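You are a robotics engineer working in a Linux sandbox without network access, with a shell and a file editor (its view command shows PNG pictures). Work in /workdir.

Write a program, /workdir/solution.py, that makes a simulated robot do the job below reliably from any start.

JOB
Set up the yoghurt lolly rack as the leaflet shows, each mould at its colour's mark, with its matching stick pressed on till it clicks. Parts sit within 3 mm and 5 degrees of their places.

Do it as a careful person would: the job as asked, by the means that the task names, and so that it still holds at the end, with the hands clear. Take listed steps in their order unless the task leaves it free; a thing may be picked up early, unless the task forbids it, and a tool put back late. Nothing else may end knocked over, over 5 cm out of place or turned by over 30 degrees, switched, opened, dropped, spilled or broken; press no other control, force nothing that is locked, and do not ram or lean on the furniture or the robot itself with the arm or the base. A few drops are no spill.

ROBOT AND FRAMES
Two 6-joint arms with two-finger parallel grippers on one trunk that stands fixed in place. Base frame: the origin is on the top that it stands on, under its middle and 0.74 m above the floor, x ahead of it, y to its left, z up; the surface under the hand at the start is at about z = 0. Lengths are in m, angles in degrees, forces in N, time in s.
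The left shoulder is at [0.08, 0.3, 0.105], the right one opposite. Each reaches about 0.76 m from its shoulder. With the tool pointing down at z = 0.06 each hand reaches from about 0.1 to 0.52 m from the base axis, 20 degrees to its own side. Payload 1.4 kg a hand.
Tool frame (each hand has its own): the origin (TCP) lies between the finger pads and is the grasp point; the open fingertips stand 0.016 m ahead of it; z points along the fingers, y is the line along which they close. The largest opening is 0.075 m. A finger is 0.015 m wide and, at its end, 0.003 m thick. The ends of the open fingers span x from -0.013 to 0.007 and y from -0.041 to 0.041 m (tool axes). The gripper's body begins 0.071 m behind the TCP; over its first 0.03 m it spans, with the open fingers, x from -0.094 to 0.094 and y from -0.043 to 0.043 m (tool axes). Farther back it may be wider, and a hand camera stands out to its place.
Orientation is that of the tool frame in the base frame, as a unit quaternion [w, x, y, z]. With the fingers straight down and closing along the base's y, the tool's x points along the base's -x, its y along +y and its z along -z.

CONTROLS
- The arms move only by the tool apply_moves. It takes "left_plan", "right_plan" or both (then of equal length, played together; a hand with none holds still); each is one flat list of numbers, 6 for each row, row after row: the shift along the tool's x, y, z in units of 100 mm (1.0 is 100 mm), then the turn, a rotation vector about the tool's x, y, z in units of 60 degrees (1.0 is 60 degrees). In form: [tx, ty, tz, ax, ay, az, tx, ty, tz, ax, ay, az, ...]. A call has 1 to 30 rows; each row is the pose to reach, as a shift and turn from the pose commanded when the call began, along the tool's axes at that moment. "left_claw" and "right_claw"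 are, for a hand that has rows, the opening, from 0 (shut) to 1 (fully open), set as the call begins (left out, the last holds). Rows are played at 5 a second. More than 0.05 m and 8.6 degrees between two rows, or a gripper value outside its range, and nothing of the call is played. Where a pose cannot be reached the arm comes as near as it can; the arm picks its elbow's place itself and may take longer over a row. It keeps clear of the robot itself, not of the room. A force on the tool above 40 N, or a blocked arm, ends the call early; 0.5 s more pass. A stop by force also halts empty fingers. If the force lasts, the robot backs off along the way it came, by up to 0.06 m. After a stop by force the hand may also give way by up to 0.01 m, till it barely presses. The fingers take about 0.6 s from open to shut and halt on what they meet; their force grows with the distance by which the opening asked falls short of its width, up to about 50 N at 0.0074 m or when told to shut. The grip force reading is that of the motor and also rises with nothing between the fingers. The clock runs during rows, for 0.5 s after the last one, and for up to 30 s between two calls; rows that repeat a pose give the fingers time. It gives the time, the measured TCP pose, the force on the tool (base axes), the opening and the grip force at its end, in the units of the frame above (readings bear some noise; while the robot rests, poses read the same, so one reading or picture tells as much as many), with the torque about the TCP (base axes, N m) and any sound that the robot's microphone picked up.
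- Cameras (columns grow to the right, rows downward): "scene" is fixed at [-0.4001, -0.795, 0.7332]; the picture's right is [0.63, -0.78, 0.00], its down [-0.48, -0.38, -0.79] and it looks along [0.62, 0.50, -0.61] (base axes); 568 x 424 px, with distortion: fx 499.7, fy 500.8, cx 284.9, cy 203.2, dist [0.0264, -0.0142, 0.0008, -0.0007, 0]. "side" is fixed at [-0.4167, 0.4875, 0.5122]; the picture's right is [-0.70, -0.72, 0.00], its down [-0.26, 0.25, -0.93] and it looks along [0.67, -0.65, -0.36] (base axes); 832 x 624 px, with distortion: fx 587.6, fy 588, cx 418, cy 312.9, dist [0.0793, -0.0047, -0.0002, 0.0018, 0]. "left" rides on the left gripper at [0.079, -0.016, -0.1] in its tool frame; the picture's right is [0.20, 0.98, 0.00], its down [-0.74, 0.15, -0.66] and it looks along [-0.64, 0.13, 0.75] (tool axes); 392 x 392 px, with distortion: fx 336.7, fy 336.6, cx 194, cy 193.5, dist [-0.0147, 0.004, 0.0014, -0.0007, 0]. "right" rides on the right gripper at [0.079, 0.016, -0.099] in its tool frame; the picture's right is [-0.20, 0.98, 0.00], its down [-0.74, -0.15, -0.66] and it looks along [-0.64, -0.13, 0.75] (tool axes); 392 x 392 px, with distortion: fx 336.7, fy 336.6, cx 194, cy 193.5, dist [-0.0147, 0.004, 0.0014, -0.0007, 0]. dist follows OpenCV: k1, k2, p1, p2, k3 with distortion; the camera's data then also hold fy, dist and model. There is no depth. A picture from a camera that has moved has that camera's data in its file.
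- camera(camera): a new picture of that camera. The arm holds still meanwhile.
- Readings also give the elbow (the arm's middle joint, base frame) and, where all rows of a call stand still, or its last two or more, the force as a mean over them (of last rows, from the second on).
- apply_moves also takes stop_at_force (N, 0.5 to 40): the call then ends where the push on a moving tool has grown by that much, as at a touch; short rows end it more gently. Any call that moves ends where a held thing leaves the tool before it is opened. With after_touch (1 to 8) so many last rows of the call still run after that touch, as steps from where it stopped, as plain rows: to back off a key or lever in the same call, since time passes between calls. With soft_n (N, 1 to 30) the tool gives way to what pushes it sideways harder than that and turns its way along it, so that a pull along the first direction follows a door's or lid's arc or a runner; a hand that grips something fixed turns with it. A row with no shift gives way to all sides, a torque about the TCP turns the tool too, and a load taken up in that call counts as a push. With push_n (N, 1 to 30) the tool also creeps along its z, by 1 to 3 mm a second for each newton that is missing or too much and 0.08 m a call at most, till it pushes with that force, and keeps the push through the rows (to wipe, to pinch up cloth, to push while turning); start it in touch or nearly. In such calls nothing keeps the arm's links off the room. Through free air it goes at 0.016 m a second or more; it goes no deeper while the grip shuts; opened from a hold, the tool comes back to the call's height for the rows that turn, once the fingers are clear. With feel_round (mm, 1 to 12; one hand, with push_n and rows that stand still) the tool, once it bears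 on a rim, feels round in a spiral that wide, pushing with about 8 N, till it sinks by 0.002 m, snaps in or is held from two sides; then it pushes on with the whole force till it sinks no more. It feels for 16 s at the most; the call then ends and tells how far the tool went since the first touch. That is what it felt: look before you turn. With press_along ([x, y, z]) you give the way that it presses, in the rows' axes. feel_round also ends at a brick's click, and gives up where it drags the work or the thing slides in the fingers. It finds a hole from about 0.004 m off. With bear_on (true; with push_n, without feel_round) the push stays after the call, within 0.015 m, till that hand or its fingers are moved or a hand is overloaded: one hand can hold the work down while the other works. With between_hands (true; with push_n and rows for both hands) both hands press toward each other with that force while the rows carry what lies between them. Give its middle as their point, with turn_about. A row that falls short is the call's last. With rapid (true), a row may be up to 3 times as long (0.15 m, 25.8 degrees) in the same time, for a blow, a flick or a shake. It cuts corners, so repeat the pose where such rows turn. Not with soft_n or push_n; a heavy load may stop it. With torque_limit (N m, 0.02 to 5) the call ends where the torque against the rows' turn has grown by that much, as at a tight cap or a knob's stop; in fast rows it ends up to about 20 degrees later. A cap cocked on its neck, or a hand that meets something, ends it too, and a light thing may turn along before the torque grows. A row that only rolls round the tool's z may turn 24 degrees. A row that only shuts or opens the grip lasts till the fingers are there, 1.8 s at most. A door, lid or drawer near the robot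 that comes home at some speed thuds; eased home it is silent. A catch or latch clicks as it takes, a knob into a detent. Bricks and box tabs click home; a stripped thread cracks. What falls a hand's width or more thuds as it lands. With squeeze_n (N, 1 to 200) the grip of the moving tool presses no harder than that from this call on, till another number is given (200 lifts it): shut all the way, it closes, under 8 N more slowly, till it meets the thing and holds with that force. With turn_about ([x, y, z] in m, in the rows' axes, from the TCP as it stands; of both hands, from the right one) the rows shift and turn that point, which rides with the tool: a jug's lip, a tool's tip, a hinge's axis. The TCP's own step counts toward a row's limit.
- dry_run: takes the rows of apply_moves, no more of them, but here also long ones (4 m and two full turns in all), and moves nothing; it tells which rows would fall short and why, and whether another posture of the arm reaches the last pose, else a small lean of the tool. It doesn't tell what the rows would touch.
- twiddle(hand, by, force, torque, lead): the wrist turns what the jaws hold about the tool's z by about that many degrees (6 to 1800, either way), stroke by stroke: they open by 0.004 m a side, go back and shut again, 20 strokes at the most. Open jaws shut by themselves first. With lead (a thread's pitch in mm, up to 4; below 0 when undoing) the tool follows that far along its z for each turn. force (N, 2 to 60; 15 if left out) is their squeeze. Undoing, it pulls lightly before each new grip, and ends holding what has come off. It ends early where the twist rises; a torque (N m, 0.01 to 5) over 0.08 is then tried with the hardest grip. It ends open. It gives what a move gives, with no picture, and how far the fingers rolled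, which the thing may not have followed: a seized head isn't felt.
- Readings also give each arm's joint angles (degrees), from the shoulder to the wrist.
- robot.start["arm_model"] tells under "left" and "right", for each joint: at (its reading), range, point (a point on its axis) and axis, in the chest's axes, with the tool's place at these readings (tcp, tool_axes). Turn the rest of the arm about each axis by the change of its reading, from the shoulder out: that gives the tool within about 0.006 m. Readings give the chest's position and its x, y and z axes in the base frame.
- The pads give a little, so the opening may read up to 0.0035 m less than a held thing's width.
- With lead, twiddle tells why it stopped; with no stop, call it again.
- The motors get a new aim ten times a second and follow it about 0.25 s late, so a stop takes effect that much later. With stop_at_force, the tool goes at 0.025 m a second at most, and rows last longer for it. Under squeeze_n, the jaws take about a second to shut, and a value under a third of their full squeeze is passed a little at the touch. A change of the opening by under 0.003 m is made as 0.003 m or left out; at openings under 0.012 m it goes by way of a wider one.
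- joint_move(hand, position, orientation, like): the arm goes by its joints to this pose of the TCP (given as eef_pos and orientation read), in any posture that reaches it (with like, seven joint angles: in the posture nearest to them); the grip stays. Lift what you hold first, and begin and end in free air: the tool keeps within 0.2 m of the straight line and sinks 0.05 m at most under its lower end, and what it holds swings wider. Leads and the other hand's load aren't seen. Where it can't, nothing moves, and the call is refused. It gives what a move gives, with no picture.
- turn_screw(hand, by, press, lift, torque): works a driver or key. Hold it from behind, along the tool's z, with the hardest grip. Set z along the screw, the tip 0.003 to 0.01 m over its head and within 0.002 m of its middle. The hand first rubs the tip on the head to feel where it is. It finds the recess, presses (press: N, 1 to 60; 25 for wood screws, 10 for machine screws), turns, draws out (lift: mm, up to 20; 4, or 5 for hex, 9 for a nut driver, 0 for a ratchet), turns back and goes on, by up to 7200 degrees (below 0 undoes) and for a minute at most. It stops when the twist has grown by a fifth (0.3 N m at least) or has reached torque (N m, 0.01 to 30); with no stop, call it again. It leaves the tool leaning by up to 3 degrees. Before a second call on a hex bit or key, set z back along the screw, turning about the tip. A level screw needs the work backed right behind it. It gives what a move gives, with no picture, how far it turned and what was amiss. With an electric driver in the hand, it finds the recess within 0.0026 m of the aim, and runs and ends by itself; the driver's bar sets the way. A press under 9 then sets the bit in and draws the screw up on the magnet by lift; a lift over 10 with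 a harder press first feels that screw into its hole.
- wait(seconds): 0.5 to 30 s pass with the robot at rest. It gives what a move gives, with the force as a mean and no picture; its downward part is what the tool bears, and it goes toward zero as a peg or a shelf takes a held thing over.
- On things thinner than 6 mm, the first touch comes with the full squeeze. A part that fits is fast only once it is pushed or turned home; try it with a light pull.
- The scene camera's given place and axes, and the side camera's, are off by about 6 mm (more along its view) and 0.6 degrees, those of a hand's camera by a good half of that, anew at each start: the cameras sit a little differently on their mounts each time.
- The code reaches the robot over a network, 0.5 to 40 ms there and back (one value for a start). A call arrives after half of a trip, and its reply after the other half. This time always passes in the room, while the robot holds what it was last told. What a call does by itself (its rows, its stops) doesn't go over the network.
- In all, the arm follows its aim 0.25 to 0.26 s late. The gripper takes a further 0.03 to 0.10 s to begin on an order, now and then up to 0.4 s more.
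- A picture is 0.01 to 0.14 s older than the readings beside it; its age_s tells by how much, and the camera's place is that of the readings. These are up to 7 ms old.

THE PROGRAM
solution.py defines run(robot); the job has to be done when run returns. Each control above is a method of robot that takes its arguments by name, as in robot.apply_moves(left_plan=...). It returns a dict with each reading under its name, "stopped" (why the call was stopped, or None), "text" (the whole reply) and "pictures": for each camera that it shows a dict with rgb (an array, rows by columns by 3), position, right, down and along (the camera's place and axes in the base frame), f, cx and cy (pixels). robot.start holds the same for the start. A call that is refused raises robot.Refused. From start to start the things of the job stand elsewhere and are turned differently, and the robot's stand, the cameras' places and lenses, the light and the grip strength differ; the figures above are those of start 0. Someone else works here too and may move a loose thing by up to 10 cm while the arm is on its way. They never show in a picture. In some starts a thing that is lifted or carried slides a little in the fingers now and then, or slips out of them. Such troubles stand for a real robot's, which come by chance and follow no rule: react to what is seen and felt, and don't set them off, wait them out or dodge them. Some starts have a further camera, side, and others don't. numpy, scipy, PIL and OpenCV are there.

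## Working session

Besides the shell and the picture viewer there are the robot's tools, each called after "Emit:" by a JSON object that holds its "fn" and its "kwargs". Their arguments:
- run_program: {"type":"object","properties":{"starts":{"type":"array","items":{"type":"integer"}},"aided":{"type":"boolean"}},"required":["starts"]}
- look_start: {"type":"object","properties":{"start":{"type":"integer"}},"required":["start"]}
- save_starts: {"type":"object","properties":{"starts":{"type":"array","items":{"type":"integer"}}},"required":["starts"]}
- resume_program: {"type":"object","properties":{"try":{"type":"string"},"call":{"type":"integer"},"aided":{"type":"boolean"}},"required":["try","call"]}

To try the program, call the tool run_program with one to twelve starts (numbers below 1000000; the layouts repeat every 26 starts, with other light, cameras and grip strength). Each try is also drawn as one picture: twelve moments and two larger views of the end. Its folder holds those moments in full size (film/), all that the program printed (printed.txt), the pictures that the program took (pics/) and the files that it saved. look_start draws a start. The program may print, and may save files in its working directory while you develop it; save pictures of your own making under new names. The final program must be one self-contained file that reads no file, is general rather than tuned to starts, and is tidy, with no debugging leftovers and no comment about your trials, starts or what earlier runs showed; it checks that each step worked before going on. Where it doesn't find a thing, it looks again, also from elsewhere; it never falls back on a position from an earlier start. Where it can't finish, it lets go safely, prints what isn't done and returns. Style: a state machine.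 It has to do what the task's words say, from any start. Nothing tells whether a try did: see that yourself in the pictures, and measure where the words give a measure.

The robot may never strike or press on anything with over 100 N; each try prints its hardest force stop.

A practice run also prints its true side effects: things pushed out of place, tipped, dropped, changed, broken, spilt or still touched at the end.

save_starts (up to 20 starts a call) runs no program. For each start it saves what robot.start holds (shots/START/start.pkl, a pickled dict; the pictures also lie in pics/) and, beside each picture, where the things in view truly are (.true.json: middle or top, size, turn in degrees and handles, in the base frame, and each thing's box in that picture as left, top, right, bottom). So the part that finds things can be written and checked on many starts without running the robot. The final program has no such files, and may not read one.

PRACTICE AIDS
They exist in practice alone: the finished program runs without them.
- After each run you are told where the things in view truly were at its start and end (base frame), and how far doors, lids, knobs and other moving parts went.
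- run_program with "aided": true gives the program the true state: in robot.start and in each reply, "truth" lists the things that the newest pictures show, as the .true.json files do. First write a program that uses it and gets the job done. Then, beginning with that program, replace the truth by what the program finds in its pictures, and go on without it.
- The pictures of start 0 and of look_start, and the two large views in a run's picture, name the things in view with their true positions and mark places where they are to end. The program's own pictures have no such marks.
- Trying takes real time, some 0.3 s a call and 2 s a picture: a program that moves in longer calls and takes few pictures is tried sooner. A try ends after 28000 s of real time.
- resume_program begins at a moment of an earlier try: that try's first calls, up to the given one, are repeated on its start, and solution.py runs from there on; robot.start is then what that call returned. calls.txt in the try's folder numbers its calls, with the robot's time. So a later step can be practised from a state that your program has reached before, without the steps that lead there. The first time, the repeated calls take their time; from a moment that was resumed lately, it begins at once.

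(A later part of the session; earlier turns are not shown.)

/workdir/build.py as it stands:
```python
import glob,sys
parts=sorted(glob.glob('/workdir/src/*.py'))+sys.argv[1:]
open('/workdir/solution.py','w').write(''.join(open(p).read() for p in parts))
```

```bash
cd /workdir && ls && wc -l src/* && cat b.sh && cat src/10_geometry* src/20_parts*
```

```text
b.sh
build.py
dev
feas.sh
pics
runs
shots
solution.py
src
src_010
start0
tmp
tr.sh
   137 src/10_geometry.py
   103 src/20_parts.py
   185 src/25_arm.py
   335 src/30_vision.py
   307 src/40_world.py
   308 src/45_search.py
   153 src/50_paths.py
   232 src/55_grasps.py
   166 src/60_motion.py
   403 src/70_job.py
  2329 total
cd /workdir && python build.py dev/snap.py dev/hooks.py && python -c "
import ast;ast.parse(open('/workdir/solution.py').read())" && (python -m pyflakes solution.py 2>/dev/null | head)
"""Assembles the yoghurt lolly rack: plate on its posts, five moulds, five sticks.

The arms' readings are off by degrees, so every picture of a known part also
calibrates the arm that took it. Parts are found by fitting their outlines,
grasps and paths are planned against the parts found, and a state machine
checks each step before it takes the next.
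"""
import itertools

import cv2
import numpy as np

# --------------------------------------------------------------------------
# Rigid motions. Poses are 4 x 4 matrices; a twist is (rotation, shift).
# --------------------------------------------------------------------------

DEG = np.pi / 180
MM = 1e-3
X, Y, Z = 0, 1, 2


def shift(x=0.0, y=0.0, z=0.0):
    x, y, z = np.broadcast_arrays(x, y, z)
    pose = np.tile(np.eye(4), x.shape + (1, 1))
    pose[..., 0, 3], pose[..., 1, 3], pose[..., 2, 3] = x, y, z
    return pose


def turn(axis, angle):
    angle = np.asarray(angle, float)
    i, j = (axis + 1) % 3, (axis + 2) % 3
    pose = np.tile(np.eye(4), angle.shape + (1, 1))
    pose[..., i, i] = pose[..., j, j] = np.cos(angle)
    pose[..., j, i] = np.sin(angle)
    pose[..., i, j] = -pose[..., j, i]
    return pose


def flat(x, y, yaw, z=0.0):
    return shift(x, y, z) @ turn(Z, yaw)


def inverse(pose):
    result = np.array(pose)
    result[..., :3, :3] = np.swapaxes(pose[..., :3, :3], -1, -2)
    result[..., :3, 3:] = -result[..., :3, :3] @ pose[..., :3, 3:]
    return result


def apply(pose, points):
    return np.asarray(points) @ np.swapaxes(pose[..., :3, :3], -1, -2) + (
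        pose[..., None, :3, 3] if pose.ndim > 2 else pose[:3, 3])


def from_twist(twist):
    pose = shift(*twist[3:])
    pose[:3, :3] = cv2.Rodrigues(np.array(twist[:3], float))[0]
    return pose


def to_twist(pose):
    r = pose[:3, :3]
    axis = np.array([r[2, 1] - r[1, 2], r[0, 2] - r[2, 0], r[1, 0] - r[0, 1]]) / 2
    sine, cosine = np.linalg.norm(axis), (np.trace(r) - 1) / 2
    if cosine < -0.9:
        return np.r_[cv2.Rodrigues(np.array(r))[0].ravel(), pose[:3, 3]]
    return np.r_[axis * np.arctan2(sine, cosine) / max(sine, 1e-12), pose[:3, 3]]


def adjoint(pose):
    """Takes twists from the axes of `pose` to those of its parent."""
    r, (x, y, z) = pose[:3, :3], pose[:3, 3]
    result = np.zeros((6, 6))
    result[:3, :3] = result[3:, 3:] = r
    result[3:, :3] = np.array([[0, -z, y], [z, 0, -x], [-y, x, 0]]) @ r
    return result


def difference(a, b):
    """The distance and the angle between two poses."""
    twist = to_twist(inverse(a) @ b)
    return np.linalg.norm(twist[3:]), np.linalg.norm(twist[:3])


def between(a, b, share):
    return a @ from_twist(to_twist(inverse(a) @ b) * share)


def heading(pose):
    return np.arctan2(pose[1, 0], pose[0, 0])


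def spread(degrees, millimetres):
    """The six standard deviations of a twist."""
    return np.r_[np.broadcast_to(degrees, 3) * DEG, np.broadcast_to(millimetres, 3) * MM]


def ramp(value, low, high):
    return np.clip((value - low) / (high - low), 0, 1)


def unit(vectors):
    return vectors / np.maximum(np.linalg.norm(vectors, axis=-1, keepdims=True), 1e-12)



def cross(a, b):
    return a[..., [1, 2, 0]] * b[..., [2, 0, 1]] - a[..., [2, 0, 1]] * b[..., [1, 2, 0]]


def rotation_of(pose):
    return shift(*-pose[:3, 3]) @ pose


class Boxes:
    """A set of boxes with rounded corners."""

    def __init__(self, boxes):
        self.backs = inverse(np.array([pose for pose, _, _ in boxes]))
        self.halves = np.array([half for _, half, _ in boxes])
        self.radii = np.array([radius for _, _, radius in boxes])

    def distances(self, points, chosen=slice(None)):
        """Signed distances, one row for each chosen box."""
        beyond = np.abs(apply(self.backs[chosen], points)) - self.halves[chosen, None]
        x, y, z = np.moveaxis(beyond, -1, 0)
        outside = np.sqrt(np.maximum(x, 0) ** 2 + np.maximum(y, 0) ** 2 + np.maximum(z, 0) ** 2)
        inside = np.minimum(np.maximum(np.maximum(x, y), z), 0)
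        return outside + inside - self.radii[chosen, None]

    def hide(self, eye, points, margin=1 * MM):
        """Which points lie in or behind a box, as seen from the eye."""
        origins = apply(self.backs, eye[None])
        steps = apply(self.backs, points) - origins + 1e-12
        halves = (self.halves + 0.85 * self.radii[:, None] + margin)[:, None] * np.sign(steps)
        enter, leave = ((-halves - origins) / steps).max(-1), ((halves - origins) / steps).min(-1)
        return ((enter < leave) & (enter < 1) & (enter > 0)).any(0)


# --------------------------------------------------------------------------
# The parts, drawn in millimetres. x is a part's long side and z points up.
# --------------------------------------------------------------------------

COLOURS = ("pink", "orange", "yellow", "brown", "blue")  # along the plate's x
PITCH = 64 * MM
SLOTS = {colour: (index - 2) * PITCH for index, colour in enumerate(COLOURS)}
PLATE_ON_REST, PLATE_ON_POSTS, PLATE_THICKNESS = 14 * MM, 50 * MM, 8 * MM
POCKET_FLOOR = 6 * MM
MOULD_HEIGHT = 85 * MM
BLOCK_HEIGHT = 56 * MM
PLUG_DEPTH, STEM_LENGTH, HANDLE_HEIGHT = 6.5 * MM, 55.6 * MM, 39.5 * MM
LEAFLET_LEAN = 30 * DEG
SHEET = shift(z=5 * MM) @ turn(X, np.pi / 2 - LEAFLET_LEAN) @ shift(y=0.1485)  # in the leaflet
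HALF_TURN = turn(Z, np.pi)


def box(size, centre, lean=0.0, radius=0.0):
    """A box with rounded corners: its pose, its half sizes and its radius."""
    return turn(X, lean) @ shift(*np.multiply(centre, MM)), np.multiply(size, MM / 2), radius * MM


def corners_of(part):
    pose, half, _ = part
    return apply(pose, half * list(itertools.product((-1, 1), repeat=3)))


def ring(length, width, radius, z, steps=4):
    angles = (np.arange(4)[:, None] + np.linspace(0, 1, steps)) * np.pi / 2
    corners = np.array([(1, 1), (-1, 1), (-1, -1), (1, -1)])[:, None] * [
        length / 2 - radius, width / 2 - radius]
    points = (corners + radius * np.stack([np.cos(angles), np.sin(angles)], -1)).reshape(-1, 2)
    return np.c_[points, np.full(len(points), z)] * MM


def beads(start, end, count):
    """A row of balls (x, y, z, radius)."""
    return np.linspace(start, end, count) * MM


def mirrored(balls, *axes):
    for axis in axes:
        balls = np.vstack([balls, balls * np.where(np.arange(4) == axis, -1, 1)])
    return np.unique(balls, axis=0)


BOXES = {
    "mould": [box((43, 23, 42), (0, 0, 21)), box((48.5, 27.2, 43), (0, 0, 63.5))],
    "stick": [box((55.6, 34.3, 3.6), (0, 0, 1.8)), box((44, 21, 6.5), (0, 0, -3.25)),
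              box((12, 3.4, 50), (0, 0, -30.6)), box((21, 7.7, 36), (0, 0, 21.5))],
    "plate": [box((374, 58, 8), (0, 0, 4))],
    "base": [box((380, 90, 6), (0, 0, 3)), box((320, 40, 14), (0, 0, 7))]
            + [box(size, (x, 0, size[2] / 2)) for x in (-174, 174)
               for size in ((18, 18, 50), (8, 8, 66))],
    "rest": [box((10, 80, 14), (x, 0, 7)) for x in (-97, 97)],
    "block": [box((150, 190, 56), (0, 0, 28))],
    "leaflet": [box((420, 40, 297), (0, 20, 148.5), lean=-LEAFLET_LEAN),
                box((420, 150, 60), (0, 118, 30)), box((4000, 400, 4000), (0, 400, 0))],
}

BALLS = {
    "mould": mirrored(np.vstack([beads((9, 0, 10, 10), (11, 0, 72, 13.5), 6),
                                 beads((21, 10, 82, 3), (15.5, 6.5, 3, 3), 2)]), X, Y),
    "stick": mirrored(np.vstack([beads((24, 13, 1.8, 3), (0, 14, 1.8, 3), 3),
                                 beads((25, 0, 1.8, 3), (14, 0, -1, 6), 2),
                                 beads((3, 0, -12, 3), (2, 0, -53, 3), 5),
                                 beads((6, 0, 12, 4), (6, 0, 35.5, 4), 3)]), X, Y),
    "plate": mirrored(np.vstack([beads((0, y, 4, 4), (183, y, 4, 4), 14)
                                 for y in (0, 12, 25)]), X, Y),
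}

# Convex pieces, whose joint outline is what a camera sees of a part.
PIECES = {
    "mould": [np.vstack([ring(37.4, 19.4, 5, 0), ring(48.5, 27.2, 6.9, 84.6)])],
    "stick": [np.vstack([ring(55.6, 34.3, 8.2, 0), ring(55.6, 34.3, 8.2, 3.6)]),
              np.vstack([ring(44.9, 21.9, 4, 0), ring(39.3, 18.5, 4, -6.5)]),
              np.vstack([ring(12.1, 3.4, 1.5, 0, 2), ring(12.1, 3.4, 1.5, -51.6, 2),
                         ring(8, 2.4, 1, -55.6, 2)]),
              np.vstack([ring(18.1, 7.9, 2.5, 3.6, 3), ring(21.9, 7.7, 2.5, 35.4, 3),
                         ring(15.6, 6.3, 2, 39.5, 3)])],
}

MARKS = {colour: [ring(53, 13, 0, 8, 1) + [x, 0.0216, 0],
                  np.vstack([ring(53, 1, 0, z, 1) for z in (0, 8)]) + [x, -0.029, 0]]
         for colour, x in SLOTS.items()}

FINGER = np.array([(4.8, 0.3, 16.3), (5.9, 2.6, 15.8), (-6.5, -0.2, 14.9), (8.9, -0.1, 8.3),
                   (6.1, 7.3, -11.2), (-25.9, 0.7, -7.3), (10.2, 4.3, -68), (5.3, 25.3, -54.5),
                   (-67.1, 2.7, -54.4), (4.4, 25.5, -68)]) * MM


def finger_pieces(gap):
    fingers = [(FINGER + [0, gap / 2, 0]) * [1, side, 1] for side in (1, -1)]
    return [piece for finger in fingers for piece in (finger[:6], finger[3:])]


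# The camera pole in the middle of the robot, and the foot of each arm.
STAND = [box((0, 0, 90), (0, 0, 0), radius=52),
         (turn(Y, -21 * DEG) @ shift(z=0.5), np.array([0, 0, 0.42]), 0.035)]
FOOT = [box((0, 0, 120), (0, 0, 20), radius=42), box((80, 200, 6), (0, 0, 3)),
        box((0, 0, 0), (0, 0, 98), radius=65)]
```

```bash
cd /workdir && cat src/70_job*
```

```text
# --------------------------------------------------------------------------
# The job.
# --------------------------------------------------------------------------

SQUEEZE = {"plate": 30, "mould": 20, "stick": 200}  # N
GENTLE_SQUEEZE, TOUCH, HARDEST_PUSH = 10, 10, 32  # N
MOST_STRAIN = 10 * DEG  # by which a joint is told to press on
EMPTY = 1.5 * MM  # jaws that shut further than this hold nothing
LAST_STRETCH = {"plate": 24 * MM, "mould": 12 * MM, "stick": 30 * MM}  # above the seat
SEATED = 3.5 * MM  # a part that stays higher than this stands on an edge
CATCHING = 26 * MM  # a stick that is deeper in its mould than this would lift the mould with it
FREE_HEIGHT = {"plate": 0.075, "mould": 0.066, "stick": 0.153}  # above this, a part is out of the rack
LANDMARKS = {"plate": [(-0.17, 0.008), (0, 0.008), (0.17, 0.008)], "mould": [(0, MOULD_HEIGHT)],
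             "base": [(-0.15, 0.014), (0, 0.014), (0.15, 0.014)], "stick": [(0, 0.02)]}  # x, z
TRIES_IN_A_ROW, MOST_TRIES, MOST_SETBACKS, MOST_TROUBLES = 3, 12, 6, 50

# Where to feel for a seat, in turn. A mould is tilted about the slot that it has passed.
SLOT = shift(z=40 * MM)
AROUND = [(0, 0), (0, 1), (0, -1), (1, 0), (-1, 0)]
NUDGES = {
    "plate": [shift(2 * MM * x) @ turn(Z, 0.6 * DEG * y) for x, y in AROUND],
    "mould": [SLOT @ turn(X, 2.2 * DEG * y) @ turn(Y, 3 * DEG * x) @ inverse(SLOT) for x, y in AROUND],
    "stick": [shift()],
}


class Job:
    """A state machine: each state does one step, checks it, and returns the next state."""

    def __init__(self, robot):
        self.robot, self.world = robot, World(robot.start)
        self.driver = Driver(robot, self.world)
        self.steps = ([self.world.plate], self.world.moulds, self.world.sticks)  # the leaflet's order
        self.parts = [thing for step in self.steps for thing in step]
        self.tries = dict.fromkeys(self.parts, 0)
        self.thing = self.arm = self.grasp = None  # the part in work, and how it is taken
        self.origin = None  # where it was taken from
        self.support = self.seat = None  # on what it goes next (None: the room), and where on that
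        self.nudges, self.setbacks = [], 0

    def run(self):
        state, troubles = self.survey, 0
        while state:
            try:
                state = state()
            except (Trouble, self.robot.Refused) as trouble:
                print(f"{state.__name__}: {trouble}")
                troubles += 1
                if troubles > MOST_TROUBLES:
                    self.tries, self.setbacks = dict.fromkeys(self.parts, MOST_TRIES), MOST_SETBACKS
                state = self.recover if troubles < MOST_TROUBLES + 6 else self.report

    # Where the parts are.

    def in_place(self, thing, distance=3 * MM):
        limits = distance, (1 if thing.kind == "plate" else 5) * DEG
        return not thing.missing and np.all(np.less(difference(self.world.nearest_goal(thing), thing.pose), limits))

    def caught(self):
        """Whether the part in work is a stick that stands deep in its mould."""
        if self.thing.kind != "stick" or not self.world.support_of(self.thing).fitted:
            return False
        offset = to_twist(inverse(self.world.nearest_goal(self.thing)) @ self.thing.pose)
        return np.all(np.abs(offset) < spread(14, (10, 10, CATCHING / MM)))

    def urgency(self, thing):
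        """The part in work goes on for a while; then lying parts, which need more room in the rack."""
        return self.tries[thing] // TRIES_IN_A_ROW, thing is not self.thing, thing.missing or thing.pose[Z, Z] > 0.9

    def plan(self):
        thing = self.thing
        retreat = thing.kind == "plate" and self.setbacks > 2
        planner = Planner(self.world, thing, self.tries[thing] + self.setbacks)
        cost, *move = planner.plan([self.origin] if retreat else self.world.goals(thing), self.setbacks)
        print("plan", round(cost, 1), move[0].side, (move[1]["pose"][:3, 3] / MM).round(), move[1]["pose"][:3, 2].round(1), round(move[1]["width"] / MM), "skew", round(difference(shift(), move[1]["skew"])[1] / DEG), move[2] is None or move[2][:3, 3].round(2))  # DEV
        if not np.isfinite(cost):
            self.tries[thing] += TRIES_IN_A_ROW - 1
            raise Trouble(f"no way to move the {thing.name}")
        return move

    def aim_at(self, target):
        final = any(difference(goal, target)[0] < 3 * MM for goal in self.world.goals(self.thing))
        self.support = self.world.support_of(self.thing) if final else None
        self.seat = inverse(self.support.pose) @ target if final else target
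        self.nudges = list(NUDGES[self.thing.kind])

    def target(self, view):
        """Where the part goes next, as this view shows it."""
        return self.support.seen_in(view) @ self.seat if self.support else self.seat

    def tool_for(self, pose, above=0.0):
        return shift(z=above) @ pose @ inverse(self.thing.grip)

    # Looking.

    def look(self):
        """Takes a picture with the working hand, and follows up whatever has moved."""
        thing, arm = self.thing, self.arm
        if arm.held and arm.gap < EMPTY:
            raise Trouble(f"the {thing.name} has slipped out of the hand")
        view = self.driver.look(arm)
        finder = Finder(self.world, [view])
        if arm.held and thing.colour and (thing.lost or not thing.fit):
            finder.in_hand(thing)
            print("in hand search", thing.name, thing.shown_in(view))  # DEV
        if arm.held and thing.lost:
            raise Trouble(f"the {thing.name} does not show in the hand")
        for colour in () if self.world.other(arm).offering else COLOURS:
            finder.small(colour)
        return view

    def height(self):
        """Takes a picture, and tells how far the held part's higher end is above its seat."""
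        offset = inverse(self.target(self.look())) @ self.thing.pose
        print(self.thing.name, "down", (to_twist(offset) / spread(1, 1)).round(1))  # DEV
        return max(apply(offset, (x, 0, 0))[Z] for x, _ in LANDMARKS[self.thing.kind])

    def examine(self, things, arms, most=1):
        """Looks at these things till all of them have been in view; returns the views."""
        points = np.array([apply(thing.pose, (x, 0, z)) for thing in things for x, z in LANDMARKS[thing.kind]])
        needs, views = np.ones(len(points)), []
        while len(views) < most and needs.max() > 0.5:
            view, shown = self.driver.look_at(arms, points, needs, but=things)
            needs *= 1 - shown
            views.append(view)
        return views

    def search(self, things, least, most):
        """Looks round, first near the places where these things last were, until all are found."""
        world, views = self.world, []
        spots = grid(shift(), (-0.15, 0.85), (-0.95, 0.95), 0.05)
        points = np.c_[spots, np.full(len(spots), 0.03)][world.within_reach(spots, 0.75)]
        needs = np.ones(len(points))
        for thing in things:
            if thing.place:
                needs += 200 * np.exp(-np.sum((points[:, :2] - thing.pose[:2, 3]) ** 2, 1) / 0.09 ** 2)
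        for count in range(most):
            arms = [world.arms[count % 2]] if count < least else [arm for arm in world.arms if not arm.held]
            view, shown = self.driver.look_at(arms, points, needs * world.on_table(points))
            needs *= 1 - 0.85 * shown
            views.append(view)
            if count >= max(least / 2, 1):
                Finder(world, views).everything(thorough=len(things) == 1)
            if count + 1 >= least and not any(thing.missing for thing in things):
                return True
        return False

    def find(self, thing):
        if thing.missing and not self.search([thing], 0, 14):
            self.tries[self.thing] += TRIES_IN_A_ROW - 1
            raise Trouble(f"the {thing.name} is not to be found")

    def check_base(self):
        base = self.world.base
        self.find(base)
        views = self.examine([base], [arm for arm in self.world.arms if not arm.held] + [self.arm] * bool(self.arm), 3)
        Finder(self.world, views).recount()
        if not any(map(base.shown_in, views)):
            base.misses = SURELY_GONE
            self.find(base)

    # States.

    def survey(self):
        world = self.world
        for arm in world.arms:
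            self.driver.look(arm)
        for arm in world.arms:
            self.driver.follow(arm, [arm.q, HOME])
        self.search(world.things, 10, 30)
        return self.choose

    def choose(self):
        """Picks the next part."""
        world = self.world
        if not all(thing.place for thing in (world.plate, world.base, world.leaflet)):
            return self.finish
        for step in self.steps:
            waiting = [thing for thing in step if not thing.fitted and self.tries[thing] < MOST_TRIES
                       and (thing is world.plate or world.support_of(thing).fitted)]
            if waiting:
                self.thing, self.setbacks = min(waiting, key=self.urgency), 0
                self.tries[self.thing] += 1
                return self.locate
        return self.inspect

    def locate(self):
        """Makes sure that the part's place is known, and picks an arm and a grasp."""
        thing = self.thing
        if thing is self.world.plate:
            self.check_base()
        self.find(thing)
        if thing.kind != "stick" and self.in_place(thing):
            thing.fitted = True
            return self.choose
        arm, grasp, _ = self.plan()
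        if self.arm not in (None, arm):
            self.driver.park(self.arm)
        self.arm, self.grasp = arm, grasp
        return self.reach

    def reach(self):
        """Brings the open hand before the part, and makes sure that the part is still there."""
        thing, arm, driver = self.thing, self.arm, self.driver
        pose, before = thing.pose, self.grasp["pose"] @ self.grasp["skew"] @ shift(z=-APPROACH)

        def check():
            self.look()
            if thing.lost or np.any(np.greater(difference(pose, thing.pose), (15 * MM, 12 * DEG))):
                raise Trouble(f"the {thing.name} is not where it was")

        driver.grip(arm, self.grasp["width"] + OPEN_BY)
        driver.go(arm, driver.space(arm, alone=True).hover(pose @ before, 0.07))
        check()
        driver.go(arm, arm.angles(thing.pose @ before, 3)[0])
        check()
        return self.take

    def take(self):
        """Grips the part, and lifts it or has the other hand let go of it."""
        thing, arm, driver, grasp = self.thing, self.arm, self.driver, self.grasp
        giver, askew = self.world.other(arm), difference(grasp["skew"], shift())[1] > 5 * DEG
        pose = thing.seen_in(driver.latest[arm])
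        if giver.offering and not thing.shown_in(driver.latest[arm]):
            raise Trouble(f"the {thing.name} does not show in the other hand")
        tool = pose @ grasp["pose"] @ grasp["skew"]
        driver.settle(arm, tool @ shift(z=-APPROACH / 2), 1.2 * MM)
        driver.slide(arm, tool, stop_at_force=TOUCH)
        if difference(arm.pose(), tool)[0] > 6 * MM:
            raise Trouble(f"the hand met something on its way to the {thing.name}")
        driver.grip(arm, 0, GENTLE_SQUEEZE if askew else SQUEEZE[thing.kind])
        print(thing.name, "taken", (to_twist(inverse(arm.pose()) @ tool) / spread(1, 1)).round(1), "gap", round(arm.gap / MM, 1), thing.shown_in(driver.latest[arm]))  # DEV
        if not max(grasp["width"] - 5 * MM, EMPTY) < arm.gap < grasp["width"] + (12 if askew else 4) * MM:
            thing.misses = SURELY_GONE
            raise Trouble(f"the jaws missed the {thing.name}")
        caught, driver.clicked = self.caught(), False
        miss = to_twist(inverse(arm.pose()) @ pose @ grasp["pose"]) * [0, 1, 0, 1, 0, 1]
        self.world.take(thing, arm, grasp, from_twist(miss) @ inverse(grasp["pose"]))
        if giver.offering:
            giver.offering = None
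            driver.withdraw(giver, giver.gap + OPEN_BY)
            driver.park(giver)
            return self.carry
        self.origin = pose
        if caught:
            return self.press
        if driver.slide(arm, shift(z=lift_of(thing, pose)) @ arm.pose())["stopped"]:
            raise Trouble(f"the {thing.name} did not come up")
        if askew:
            driver.grip(arm, 0, SQUEEZE[thing.kind])
        driver.rise(arm)
        return self.carry

    def carry(self):
        """Brings the part over the place where it is to go next, or holds it out for the other hand."""
        thing, arm, driver, world = self.thing, self.arm, self.driver, self.world
        grip = thing.grip  # DEV
        view = self.look()
        print("first look", (to_twist(thing.grip @ inverse(grip)) / spread(1, 1)).round(1), thing.fit and (thing.fit.count, round(thing.fit.share, 2)))  # DEV
        self.find(world.support_of(thing))
        taker, grasp, target = self.plan()
        if taker is not arm:
            driver.go(arm, arm.angles(self.tool_for(target), 3)[0])
            world.hold_out(thing, self.look())
            self.arm, self.grasp = taker, grasp
            return self.reach
        self.aim_at(target)
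        lift = lift_of(thing, target)
        if self.support is world.base:  # the plate hides the base from straight above
            driver.go(arm, driver.space(arm, alone=True).aside(self.tool_for(target, lift + 0.03)))
            if not world.base.shown_in(self.look()) or self.setbacks:
                self.check_base()
        driver.go(arm, driver.space(arm, alone=True).hover(self.tool_for(self.target(view), lift), 0.05))
        driver.go(arm, arm.angles(self.tool_for(self.target(self.look()), lift), 3)[0])
        return self.align

    def align(self):
        """Lines the part up, and lowers it to just above its seat."""
        thing, support = self.thing, self.support
        target = self.target(self.look())
        if support and support is not self.world.base and support.misses >= 2:
            support.misses = SURELY_GONE
            raise Trouble(f"the {support.name} is not at its place")
        lift, last = lift_of(thing, target), LAST_STRETCH[thing.kind]
        self.driver.settle(self.arm, self.tool_for(target, lift))
        if lift > last:
            self.driver.slide(self.arm, self.tool_for(target, last), stop_at_force=TOUCH)
            if (thing.pose - target)[Z, 3] > last + 15 * MM:
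                raise Trouble(f"the {thing.name} did not go in")
        return self.lower

    def lower(self):
        """Sets the part down; if it stands on an edge, tries a little to the side."""
        thing, arm, driver = self.thing, self.arm, self.driver
        target = self.target(self.look()) @ self.nudges.pop(0)
        above = min(LAST_STRETCH[thing.kind], lift_of(thing, target))
        driver.settle(arm, self.tool_for(target, above), 0.5 * MM)
        if self.support and thing.kind == "stick":
            return self.press
        driver.slide(arm, self.tool_for(target, -1 * MM), 4 * MM, stop_at_force=TOUCH)
        return self.ease if self.support and self.height() > SEATED else self.release

    def ease(self):
        """Lifts a part off the edge that it stands on, for another try."""
        if not self.nudges and self.thing.kind == "plate":
            raise Trouble("the plate does not go onto its posts")
        if not self.nudges:
            return self.release
        self.driver.slide(self.arm, shift(z=7 * MM) @ self.arm.pose())
        return self.lower

    def press(self):
        """Pushes the stick straight down, step by step, till it clicks."""
        thing, arm, driver = self.thing, self.arm, self.driver
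        self.aim_at(self.world.nearest_goal(thing))
        tool, arm.strain = self.tool_for(self.target(driver.latest[arm])), np.zeros(6)
        for _ in range(30):
            above = (arm.pose() - tool)[Z, 3]
            print("press", (to_twist(inverse(tool) @ arm.pose()) / spread(1, 1)).round(1), "above", round(above / MM, 1), arm.force, (arm.strain / DEG).round(1), driver.clicked)  # DEV
            if driver.clicked or arm.force[Z] > HARDEST_PUSH or np.abs(arm.strain).max() > MOST_STRAIN or above < -8 * MM:
                break
            if driver.slide(arm, shift(z=above - np.clip(above / 3, 2.5 * MM, 8 * MM)) @ tool)["stopped"]:
                arm.strain = np.zeros(6)
                break
        # A stick that has clicked before does not click again, but bears the full push at its seat.
        thing.fitted = driver.clicked or arm.force[Z] > HARDEST_PUSH and abs(above) < SEATED
        driver.relax(arm)
        if not thing.fitted:
            self.seat = self.seat @ shift(z=above)
        return self.release

    def release(self):
        """Lets go, draws back, and looks where the part has come to rest."""
        thing, arm, driver = self.thing, self.arm, self.driver
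        pose = self.support.pose @ self.seat if self.support else self.seat
        self.world.let_go(thing, pose)
        driver.withdraw(arm, arm.gap + RELEASE_BY)
        self.look()
        driver.rise(arm)
        self.look()
        if not thing.fit and not thing.shown_in(self.examine([thing], [arm])[0]) and not thing.fitted:
            thing.misses = SURELY_GONE
        if thing.kind != "stick":
            thing.fitted = self.in_place(thing)
        print(thing.name, "rests", (to_twist(inverse(pose) @ thing.pose) / spread(1, 1)).round(1), thing.fitted, thing.lost)  # DEV
        return self.choose

    def recover(self):
        """Gets the hand clear. A part that is still held is carried anew or, at last, set down."""
        thing, arm, driver, world = self.thing, self.arm, self.driver, self.world
        if not arm:
            return self.choose
        self.setbacks += 1
        giver = world.other(arm)
        if giver.offering:
            world.take(thing, giver, *giver.offering)
            self.arm, self.grasp = giver, thing.grasp
            driver.withdraw(arm, arm.gap + OPEN_BY)
            driver.park(arm)
            arm = giver
        if arm.held:
            driver.grip(arm, 0, SQUEEZE[thing.kind])
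            if arm.gap > EMPTY and self.setbacks < MOST_SETBACKS:
                if self.caught():
                    return self.press
                driver.slide(arm, shift(z=np.clip(FREE_HEIGHT[thing.kind] - thing.pose[Z, 3], 0, 0.07)) @ arm.pose())
                driver.rise(arm)
                return self.carry
            if arm.gap > EMPTY:
                driver.slide(arm, shift(z=-thing.pose[Z, 3]) @ arm.pose(), stop_at_force=TOUCH)
            world.let_go(thing, thing.pose)
            thing.misses = SURELY_GONE
        if driver.space(arm).lowest(arm.q[None])[0] < TALLEST_PART + 0.03:
            driver.withdraw(arm, max(arm.gap, self.grasp["width"] + OPEN_BY))
        driver.rise(arm)
        return self.choose

    def inspect(self):
        """Looks the rack over; what is not as it should be is done again."""
        world = self.world
        outer = [thing for thing in world.moulds + world.sticks if thing.fitted and not world.buried(thing)]
        if outer:
            self.examine(outer, world.arms, 3)
        wrong = [thing for thing in outer if not self.in_place(thing, 6 * MM)]
        print("inspect", [t.name for t in wrong], [(round(difference(world.nearest_goal(t), t.pose)[0] / MM, 1), t.misses) for t in outer])  # DEV
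        for thing in wrong:
            thing.fitted = False
        return self.choose if wrong else self.finish

    def finish(self):
        for arm in self.world.arms:
            self.driver.park(arm)
        return self.report

    def report(self):
        undone = [thing.name for thing in self.parts if not thing.fitted]
        print("Not done: " + ", ".join(undone) if undone else "The rack is set up.")


def run(robot):
    Job(robot).run()
```

```bash
cd /workdir && cat src/25_arm* src/60_motion*
```

```text
# --------------------------------------------------------------------------
# An arm: its ideal kinematics, its errors, and the room that it takes up.
# --------------------------------------------------------------------------

UPPER_ARM, FOREARM, WRIST = 0.264, (-0.06, 0.245), 0.074
SHOULDER = (0.02, 0.105)
AXES = (Z, Y, Y, Y, X, Z)
LINKS = (shift(), shift(SHOULDER[0], 0, SHOULDER[1]), shift(z=UPPER_ARM),
         shift(FOREARM[0], 0, FOREARM[1]), shift(z=WRIST), shift(), shift(0.044, 0, 0.1663))
LOWER_LIMITS = np.array([-145, -86, 5, -87, -87, -117]) * DEG
UPPER_LIMITS = np.array([145, 116, 172, 87, 87, 117]) * DEG
STRAIGHT_ELBOW = 8 * DEG - np.arctan2(*FOREARM)
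MASSES = ((1, 1.47, (0, 0, 0.132)), (2, 0.98, (-0.03, 0, 0.122)), (3, 0.47, (0, 0, 0.059)),
          (5, 1.05, (0.002, 0, 0.045)))  # link, kg, centre
OPEN = 0.075

# An arm's errors: a twist before each joint and before the tool, the camera's
# place on its mount, each joint's give under load, and the first joint's play.
TWISTS, MOUNT, GIVE, PLAY, ERROR_COUNT = slice(0, 42), slice(42, 48), slice(48, 54), 54, 55
USUAL_ERRORS = np.r_[np.zeros(48), np.array([0, 0.02, 0.2, 0.2, 0.8, 0, -0.08]) * DEG]
ERROR_SPREAD = np.r_[
    spread((0.7, 0.7, 2.2), (2, 2, 2)), np.tile(spread((0.4, 2.2, 0.4), 1.5), 3),
    spread((2.2, 0.4, 0.4), 1.5), spread((0.4, 0.4, 2.2), 1.5), spread(0.2, 1),
    spread(0.5, (3, 3, 5)), np.array([0.001, 0.08, 0.2, 0.3, 0.5, 0.3, 0.06]) * DEG]

# Balls that cover the links, and the hand in the tool's axes, with some room to spare.
LINK_BALLS = (
    (1, beads((0, 0, 0, 52), (0, 0, 264, 52), 6)),
    (2, np.vstack([beads((-52, 0, 5, 54), (-60, 0, 200, 42), 5), beads((-60, 0, 245, 48), 0, 1)])),
    (3, np.vstack([beads((0, 0, 74, 41), (-60, 0, 74, 41), 3), beads((-45, 0, 30, 35), 0, 1)])),
    (6, np.vstack([beads((-44, 0, -135, 35), (-44, 0, -108, 35), 2), beads((0, 0, -125, 11), (50, 0, -112, 11), 3)]
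        + [beads((x, -41, -78, 11), (x, 41, -78, 11), 5) for x in (-85, -57, -30, -5)])),
)
CAMERA_BALL = 24 * MM
COARSE_BALLS = (*LINK_BALLS[:3], (6, np.array([(-44, 0, -90, 75), (79, 0, -99, 40), (-10, 0, -25, 65)]) * MM))
COARSE_RADII = np.concatenate([balls[:, 3] for _, balls in COARSE_BALLS])
FINGER_BALLS = np.vstack([
    beads((3.5, 1.6, 14.5, 1.7), (-6, 1.6, 14.5, 1.7), 3), beads((6, 2.3, 7, 2.5), (5, 3.6, -10, 3.8), 4),
    beads((-12, 2, 7, 2.2), (-25, 2.5, -8, 2.7), 3), beads((-34, 3.5, -19, 4), (-63, 5, -54, 5), 5),
    beads((3, 6, -20, 6), (0, 13, -56, 13), 4), beads((-15, 5, -22, 5), (-30, 9, -54, 9), 3)])


def finger_balls(gap):
    return mirrored(FINGER_BALLS + [0, gap / 2, 0, 0], Y)


def slack(q):
    """How far postures are from the ends of the joints' ranges."""
    nearest = np.minimum(q - LOWER_LIMITS, UPPER_LIMITS - q).min(-1)
    return np.minimum(nearest, q[..., 2] - STRAIGHT_ELBOW)


def camera_pose(picture):
    left, _, right = np.linalg.svd(np.array([picture[axis] for axis in ("right", "down", "along")]).T)
    pose = shift(*picture["position"])
    pose[:3, :3] = left @ right
    return pose


class Arm:
    """Joint angles are those that the motors read; poses are true ones."""

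    def __init__(self, side, start):
        self.side = side
        self.foot = shift(*start["arm_model"][side]["point"][0][:2])
        self.swing_sign = start["arm_model"][side]["axis"][0][Z]
        self.given_mount = inverse(self.read_pose(start)) @ camera_pose(start["pictures"][side])
        self.q, self.sweep = np.zeros(6), 0.0
        self.held = None
        self.offering = None  # the grasp and the grip in which it holds a part out for the other hand
        self.strain = np.zeros(6)  # by how much its joints have been told to press on
        self.set_errors(USUAL_ERRORS)
        self.read(start)

    def set_errors(self, errors):
        self.errors = errors
        twists = errors[TWISTS].reshape(-1, 6)
        self.links = [link @ from_twist(twist) for link, twist in zip(LINKS, twists)]
        self.offsets = twists[np.arange(6), AXES]
        self.mount = self.given_mount @ from_twist(errors[MOUNT])

    def read_pose(self, reply):
        w, *vector = reply[self.side + "_orientation"]
        rotation = unit(np.array(vector)) * 2 * np.arctan2(np.linalg.norm(vector), w)
        return from_twist(np.r_[rotation, reply[self.side + "_eef_pos"]])

    def read(self, reply):
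        self.reading = self.read_pose(reply)
        q = self.ideal_angles(self.reading, self.swing_sign * reply[self.side + "_joint angles"][0] * DEG)
        if abs(q[0] - self.q[0]) > 0.3 * DEG:
            self.sweep = np.sign(q[0] - self.q[0])
        self.q = q
        self.gap = reply[self.side + "_finger_gap"]
        self.force = np.array(reply[self.side + "_contact_force"])

    def chain(self, q, links):
        frames, frame = [], self.foot
        for index, axis in enumerate(AXES):
            frame = frame @ links[index] @ turn(axis, q[..., index])
            frames.append(frame)
        return frames + [frame @ links[-1]]

    def ideal_pose(self, q):
        return self.chain(q, LINKS)[-1]

    def ideal_angles(self, pose, known_swing=None):
        """Closed-form inverse kinematics; an arm that falls short has a straight elbow."""
        wrist = inverse(self.foot) @ pose @ inverse(LINKS[-1])
        swing = np.arctan2(wrist[..., Y, 3], wrist[..., X, 3])
        if known_swing is not None and np.cos(swing - known_swing) < 0:  # the wrist is behind the axis
            swing -= np.copysign(np.pi, swing)
        local = turn(Z, -swing) @ wrist
        lean = -np.arcsin(np.clip(local[..., 1, 2], -1, 1))
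        pitch = np.arctan2(local[..., 0, 2], local[..., 2, 2]) % (2 * np.pi)
        rest = turn(X, -lean) @ turn(Y, -pitch) @ local
        out = local[..., X, 3] - SHOULDER[0] - WRIST * np.sin(pitch)
        up = local[..., Z, 3] - SHOULDER[1] - WRIST * np.cos(pitch)
        forearm = np.hypot(*FOREARM)
        bend = np.arccos(np.clip((out ** 2 + up ** 2 - UPPER_ARM ** 2 - forearm ** 2)
                                 / (2 * UPPER_ARM * forearm), -1, 1))
        shoulder = np.arctan2(out, up) - np.arctan2(forearm * np.sin(bend),
                                                    UPPER_ARM + forearm * np.cos(bend))
        elbow = bend - np.arctan2(*FOREARM)
        return np.stack([swing, shoulder, elbow, pitch - shoulder - elbow, lean,
                         np.arctan2(rest[..., 1, 0], rest[..., 0, 0])], -1)

    def loads(self, q):
        """The torque of gravity about each joint."""
        frames = self.chain(q, LINKS)
        torques = np.zeros(np.shape(q))
        for link, mass, centre in MASSES:
            point = frames[link] @ np.r_[centre, 1]
            for joint in range(1, link + 1):
                lever, axis = point - frames[joint][..., 3], frames[joint][..., AXES[joint]]
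                torques[..., joint] += 9.81 * mass * (lever[..., 0] * axis[..., 1]
                                                      - lever[..., 1] * axis[..., 0])
        return torques

    def frames(self, q, sweep=0.0, loads=None):
        bent = q + self.errors[GIVE] * (self.loads(q) if loads is None else loads)
        bent[..., 0] += self.errors[PLAY] * sweep
        return self.chain(bent, self.links)

    def pose(self, q=None):
        return (self.frames(self.q, self.sweep) if q is None else self.frames(q))[-1]

    def angles(self, pose, rounds=2):
        """The readings at which the tool truly has this pose, and whether it can."""
        aim = self.ideal_angles(pose)
        q = aim - self.offsets
        for _ in range(rounds):
            q = q + np.clip(aim - self.ideal_angles(self.pose(q)), -0.1, 0.1)
        return q, (slack(q) > 0) & (aim[..., 2] > STRAIGHT_ELBOW)

    def camera_jacobian(self, q, sweep, loads):
        """The camera's true pose, and how it moves in its own axes with each error."""
        frames = self.frames(q, sweep, loads)
        camera = frames[-1] @ self.mount
        back = inverse(camera)
        blocks = [adjoint(back @ frame @ link) for frame, link in zip([self.foot] + frames, self.links)]
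        joints = np.stack([block[:, axis] for block, axis in zip(blocks, AXES)], 1)
        return camera, np.hstack(blocks + [np.eye(6), joints * loads, joints[:, :1] * sweep])

    def bodies(self, gap):
        """The groups of balls that make up the arm, each with the link that carries it."""
        camera = np.r_[self.given_mount[:3, 3], CAMERA_BALL][None]
        return [*LINK_BALLS, (6, camera), (6, finger_balls(gap))]

    def centres(self, q):
        """Where the coarse balls are in these postures."""
        frames = self.frames(q)
        return np.concatenate([apply(frames[link], balls[:, :3]) for link, balls in COARSE_BALLS], -2)

    def boxes(self, q=None):
        """The arm as it stands, or in this posture."""
        frames = self.frames(self.q if q is None else q)
        return [(shift(*centre), np.zeros(3), radius) for link, balls in self.bodies(self.gap)
                for centre, radius in zip(apply(frames[link], balls[:, :3]), balls[:, 3])]

    def distances(self, postures, other, route):
        """For each of its postures, how near the other arm comes along a route."""
        apart = self.centres(postures)[:, :, None, None] - other.centres(route)
        return (np.linalg.norm(apart, axis=-1) - COARSE_RADII[:, None, None] - COARSE_RADII).min((1, 2, 3))


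# --------------------------------------------------------------------------
# Moving the arms and taking pictures.
# --------------------------------------------------------------------------

ROW_SHIFT, ROW_TURN, MOST_ROWS = 0.04, 7 * DEG, 30
ARMS_APART = 0.08


class Trouble(Exception):
    """A step did not go as planned."""


class NoWay(Trouble):
    """There is no clear path to a posture."""


class Driver:
    def __init__(self, robot, world):
        self.robot, self.world = robot, world
        self.outlooks = {arm: Outlooks(world, arm) for arm in world.arms}
        self.latest = {}  # each arm's newest view
        self.clicked = False  # a push fit has been heard to snap

    def play(self, arm, poses, **options):
        """Plays rows that lead through these poses, given as the motors would read them."""
        rows = [to_twist(inverse(arm.reading) @ pose) for pose in poses]
        plan = [float(number) for row in rows for number in np.r_[row[3:] * 10, row[:3] / (60 * DEG)]]
        reply = self.robot.apply_moves(**{arm.side + "_plan": plan}, **options)
        arm.read(reply)
        self.clicked |= any(sound in str(reply.get("heard")) for sound in ("snap", "click"))
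        return reply

    def grip(self, arm, gap, squeeze=200):
        return self.play(arm, [arm.reading] * 2, squeeze_n=squeeze,
                         **{arm.side + "_claw": float(min(gap / OPEN, 1))})

    def follow(self, arm, route, pace=1.0):
        """Moves through these postures, easing in and out of each."""
        poses = []
        for a, b in zip(route, route[1:]):
            fine = arm.ideal_pose(np.linspace(a, b, 25))
            lengths = np.r_[0, np.cumsum([max(np.divide(difference(*pair), (ROW_SHIFT, ROW_TURN))) + 1e-9
                                          for pair in zip(fine, fine[1:])])]
            steps = np.r_[0.5, np.ones(int(lengths[-1] / pace)), 0.5]
            shares = np.interp(np.cumsum(steps) / steps.sum(), lengths / lengths[-1], np.linspace(0, 1, 25))
            poses += list(arm.ideal_pose(a + shares[:, None] * (b - a)))
        poses.append(poses[-1])
        for first in range(0, len(poses), MOST_ROWS):
            if first:
                arm.reading = poses[first - 1]
            reply = self.play(arm, poses[first:first + MOST_ROWS])
            if reply["stopped"] or "leant on" in reply["text"]:
                raise Trouble(f"the {arm.side} arm was stopped: {reply['stopped'] or 'it met something'}")

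    def space(self, arm, **options):
        load = load_of(arm.held, arm.held.grip) if arm.held else None
        return Space(self.world, arm, arm.gap, load, **options)

    def go(self, arm, q):
        """Goes to a posture by a clear path, for which the other arm may have to make way."""
        other = self.world.other(arm)
        if travel(arm.q, q) < 2 * MM:
            return
        route = self.space(arm, alone=True).path(arm.q, q)
        if route and not other.offering and not self.make_way(other, postures_along(route, 0.05)):
            space = self.space(arm)
            route = space.path(arm.q, q) if space.clearance(q[None])[0] > 0 else None
        if not route:
            raise NoWay(f"no way for the {arm.side} arm")
        self.follow(arm, route, 0.7 if arm.held else 1.0)
        if np.any(np.greater(difference(arm.pose(), arm.pose(q)), (0.05, 20 * DEG))):
            raise Trouble(f"the {arm.side} arm fell short")

    def make_way(self, arm, route):
        """Takes an arm out of the other's route; returns whether it is then well clear."""
        other, space = self.world.other(arm), self.space(arm)
        postures = np.vstack([arm.q, PARKED[space.clearance(PARKED) > MARGIN]])
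        apart = arm.distances(postures, other, route)
        for index in np.argsort(0.02 * travel(postures, arm.q) - np.minimum(apart, ARMS_APART))[:5]:
            if index == 0:
                break
            way = space.path(arm.q, postures[index])
            if way:
                self.follow(arm, way)
                return apart[index] > ARMS_APART / 2
        return apart[0] > ARMS_APART / 2

    def park(self, arm):
        """Draws an arm in and turns it a little away from the other."""
        postures = PARKED[self.space(arm).clearance(PARKED) > MARGIN]
        aim = np.r_[np.sign(arm.foot[1, 3]) * 25 * DEG, HOME[1:]]
        self.go(arm, postures[travel(postures, aim).argmin()] if len(postures) else HOME)

    def rise(self, arm):
        """Gains some room above the parts."""
        space = self.space(arm)
        lacking = TALLEST_PART + 0.09 - space.lowest(arm.q[None])[0]
        if lacking > 0.02:
            self.follow(arm, [arm.q, space.hover(arm.pose(), min(lacking, 0.09))], 0.7)

    def withdraw(self, arm, gap):
        """Opens the hand, and draws it back from what was between the fingers."""
        self.grip(arm, gap)
        self.slide(arm, arm.pose() @ shift(z=-APPROACH))

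    def slide(self, arm, pose, step=8 * MM, **options):
        """Moves the tool straight to a pose near by."""
        here = arm.pose()
        distance, angle = difference(here, pose)
        count = min(int(max(distance / step, angle / (3 * DEG))) + 1, MOST_ROWS - 1)
        q, _ = arm.angles(np.array([between(here, pose, share) for share in np.arange(count + 1) / count]), 3)
        q = np.vstack([q[1:], q[-1]]) + arm.q - q[0]
        reply = self.play(arm, arm.ideal_pose(q), **options)
        arm.strain = arm.strain + q[-1] - arm.q
        return reply

    def relax(self, arm):
        """Takes back the strain, so that the hand rests on what it has pressed."""
        self.play(arm, arm.ideal_pose(arm.q - np.outer([0.25, 0.5, 0.75, 1, 1], arm.strain)))

    def settle(self, arm, pose, tolerance=0.7 * MM):
        """Slides to a pose in free air, and corrects for the joints' friction."""
        for _ in range(4):
            distance, angle = difference(arm.pose(), pose)
            if distance < tolerance and angle < tolerance / 0.12:
                break
            if self.slide(arm, pose)["stopped"]:
                raise Trouble(f"the {arm.side} hand met something")

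    def look(self, arm):
        """Takes a picture, and fits all known things that it should show."""
        world = self.world
        view = world.add_view(self.robot.camera(camera=arm.side)["pictures"][arm.side], arm)
        arm.q, arm.reading = view.q, arm.ideal_pose(view.q)
        self.latest[arm] = view
        world.update(view)
        return view

    def shown(self, view, camera, points, blockers):
        """How well a camera in this pose shows each of the points."""
        quality = Outlooks.quality(view, camera[None], points)[0]
        return quality * ~blockers.hide(camera[:3, 3], points)

    def look_at(self, arms, points, needs, but=()):
        """Takes the picture that shows the needed points best; returns it and how well it does."""
        blockers, options = Boxes(self.world.boxes(but)), []
        wanted = np.argsort(-needs * (1 + np.random.default_rng(0).random(len(needs))))[:160]
        for arm in arms:
            q = self.outlooks[arm].free if self.world.leaflet.place else self.outlooks[arm].fenced
            cameras = arm.pose(q) @ arm.mount
            effort = 1 + 0.7 * travel(q, arm.q)
            gains = Outlooks.quality(self.latest[arm], cameras, points[wanted]) @ needs[wanted] / effort
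            order, space = np.argsort(-gains)[:1500], self.space(arm, alone=True)
            order = order[(space.clearance(q[order]) > 15 * MM) & (space.lowest(q[order]) > TALLEST_PART + 0.02)]
            options += [(self.shown(self.latest[arm], cameras[index], points, blockers) @ needs / effort[index],
                         arm, q[index]) for index in order[:20]]
        for _, arm, q in best_of(options, 8):
            try:
                self.go(arm, q)
            except NoWay:
                continue
            view = self.look(arm)
            return view, self.shown(view, view.pose, points, blockers)
        raise Trouble("no posture to look from")
```

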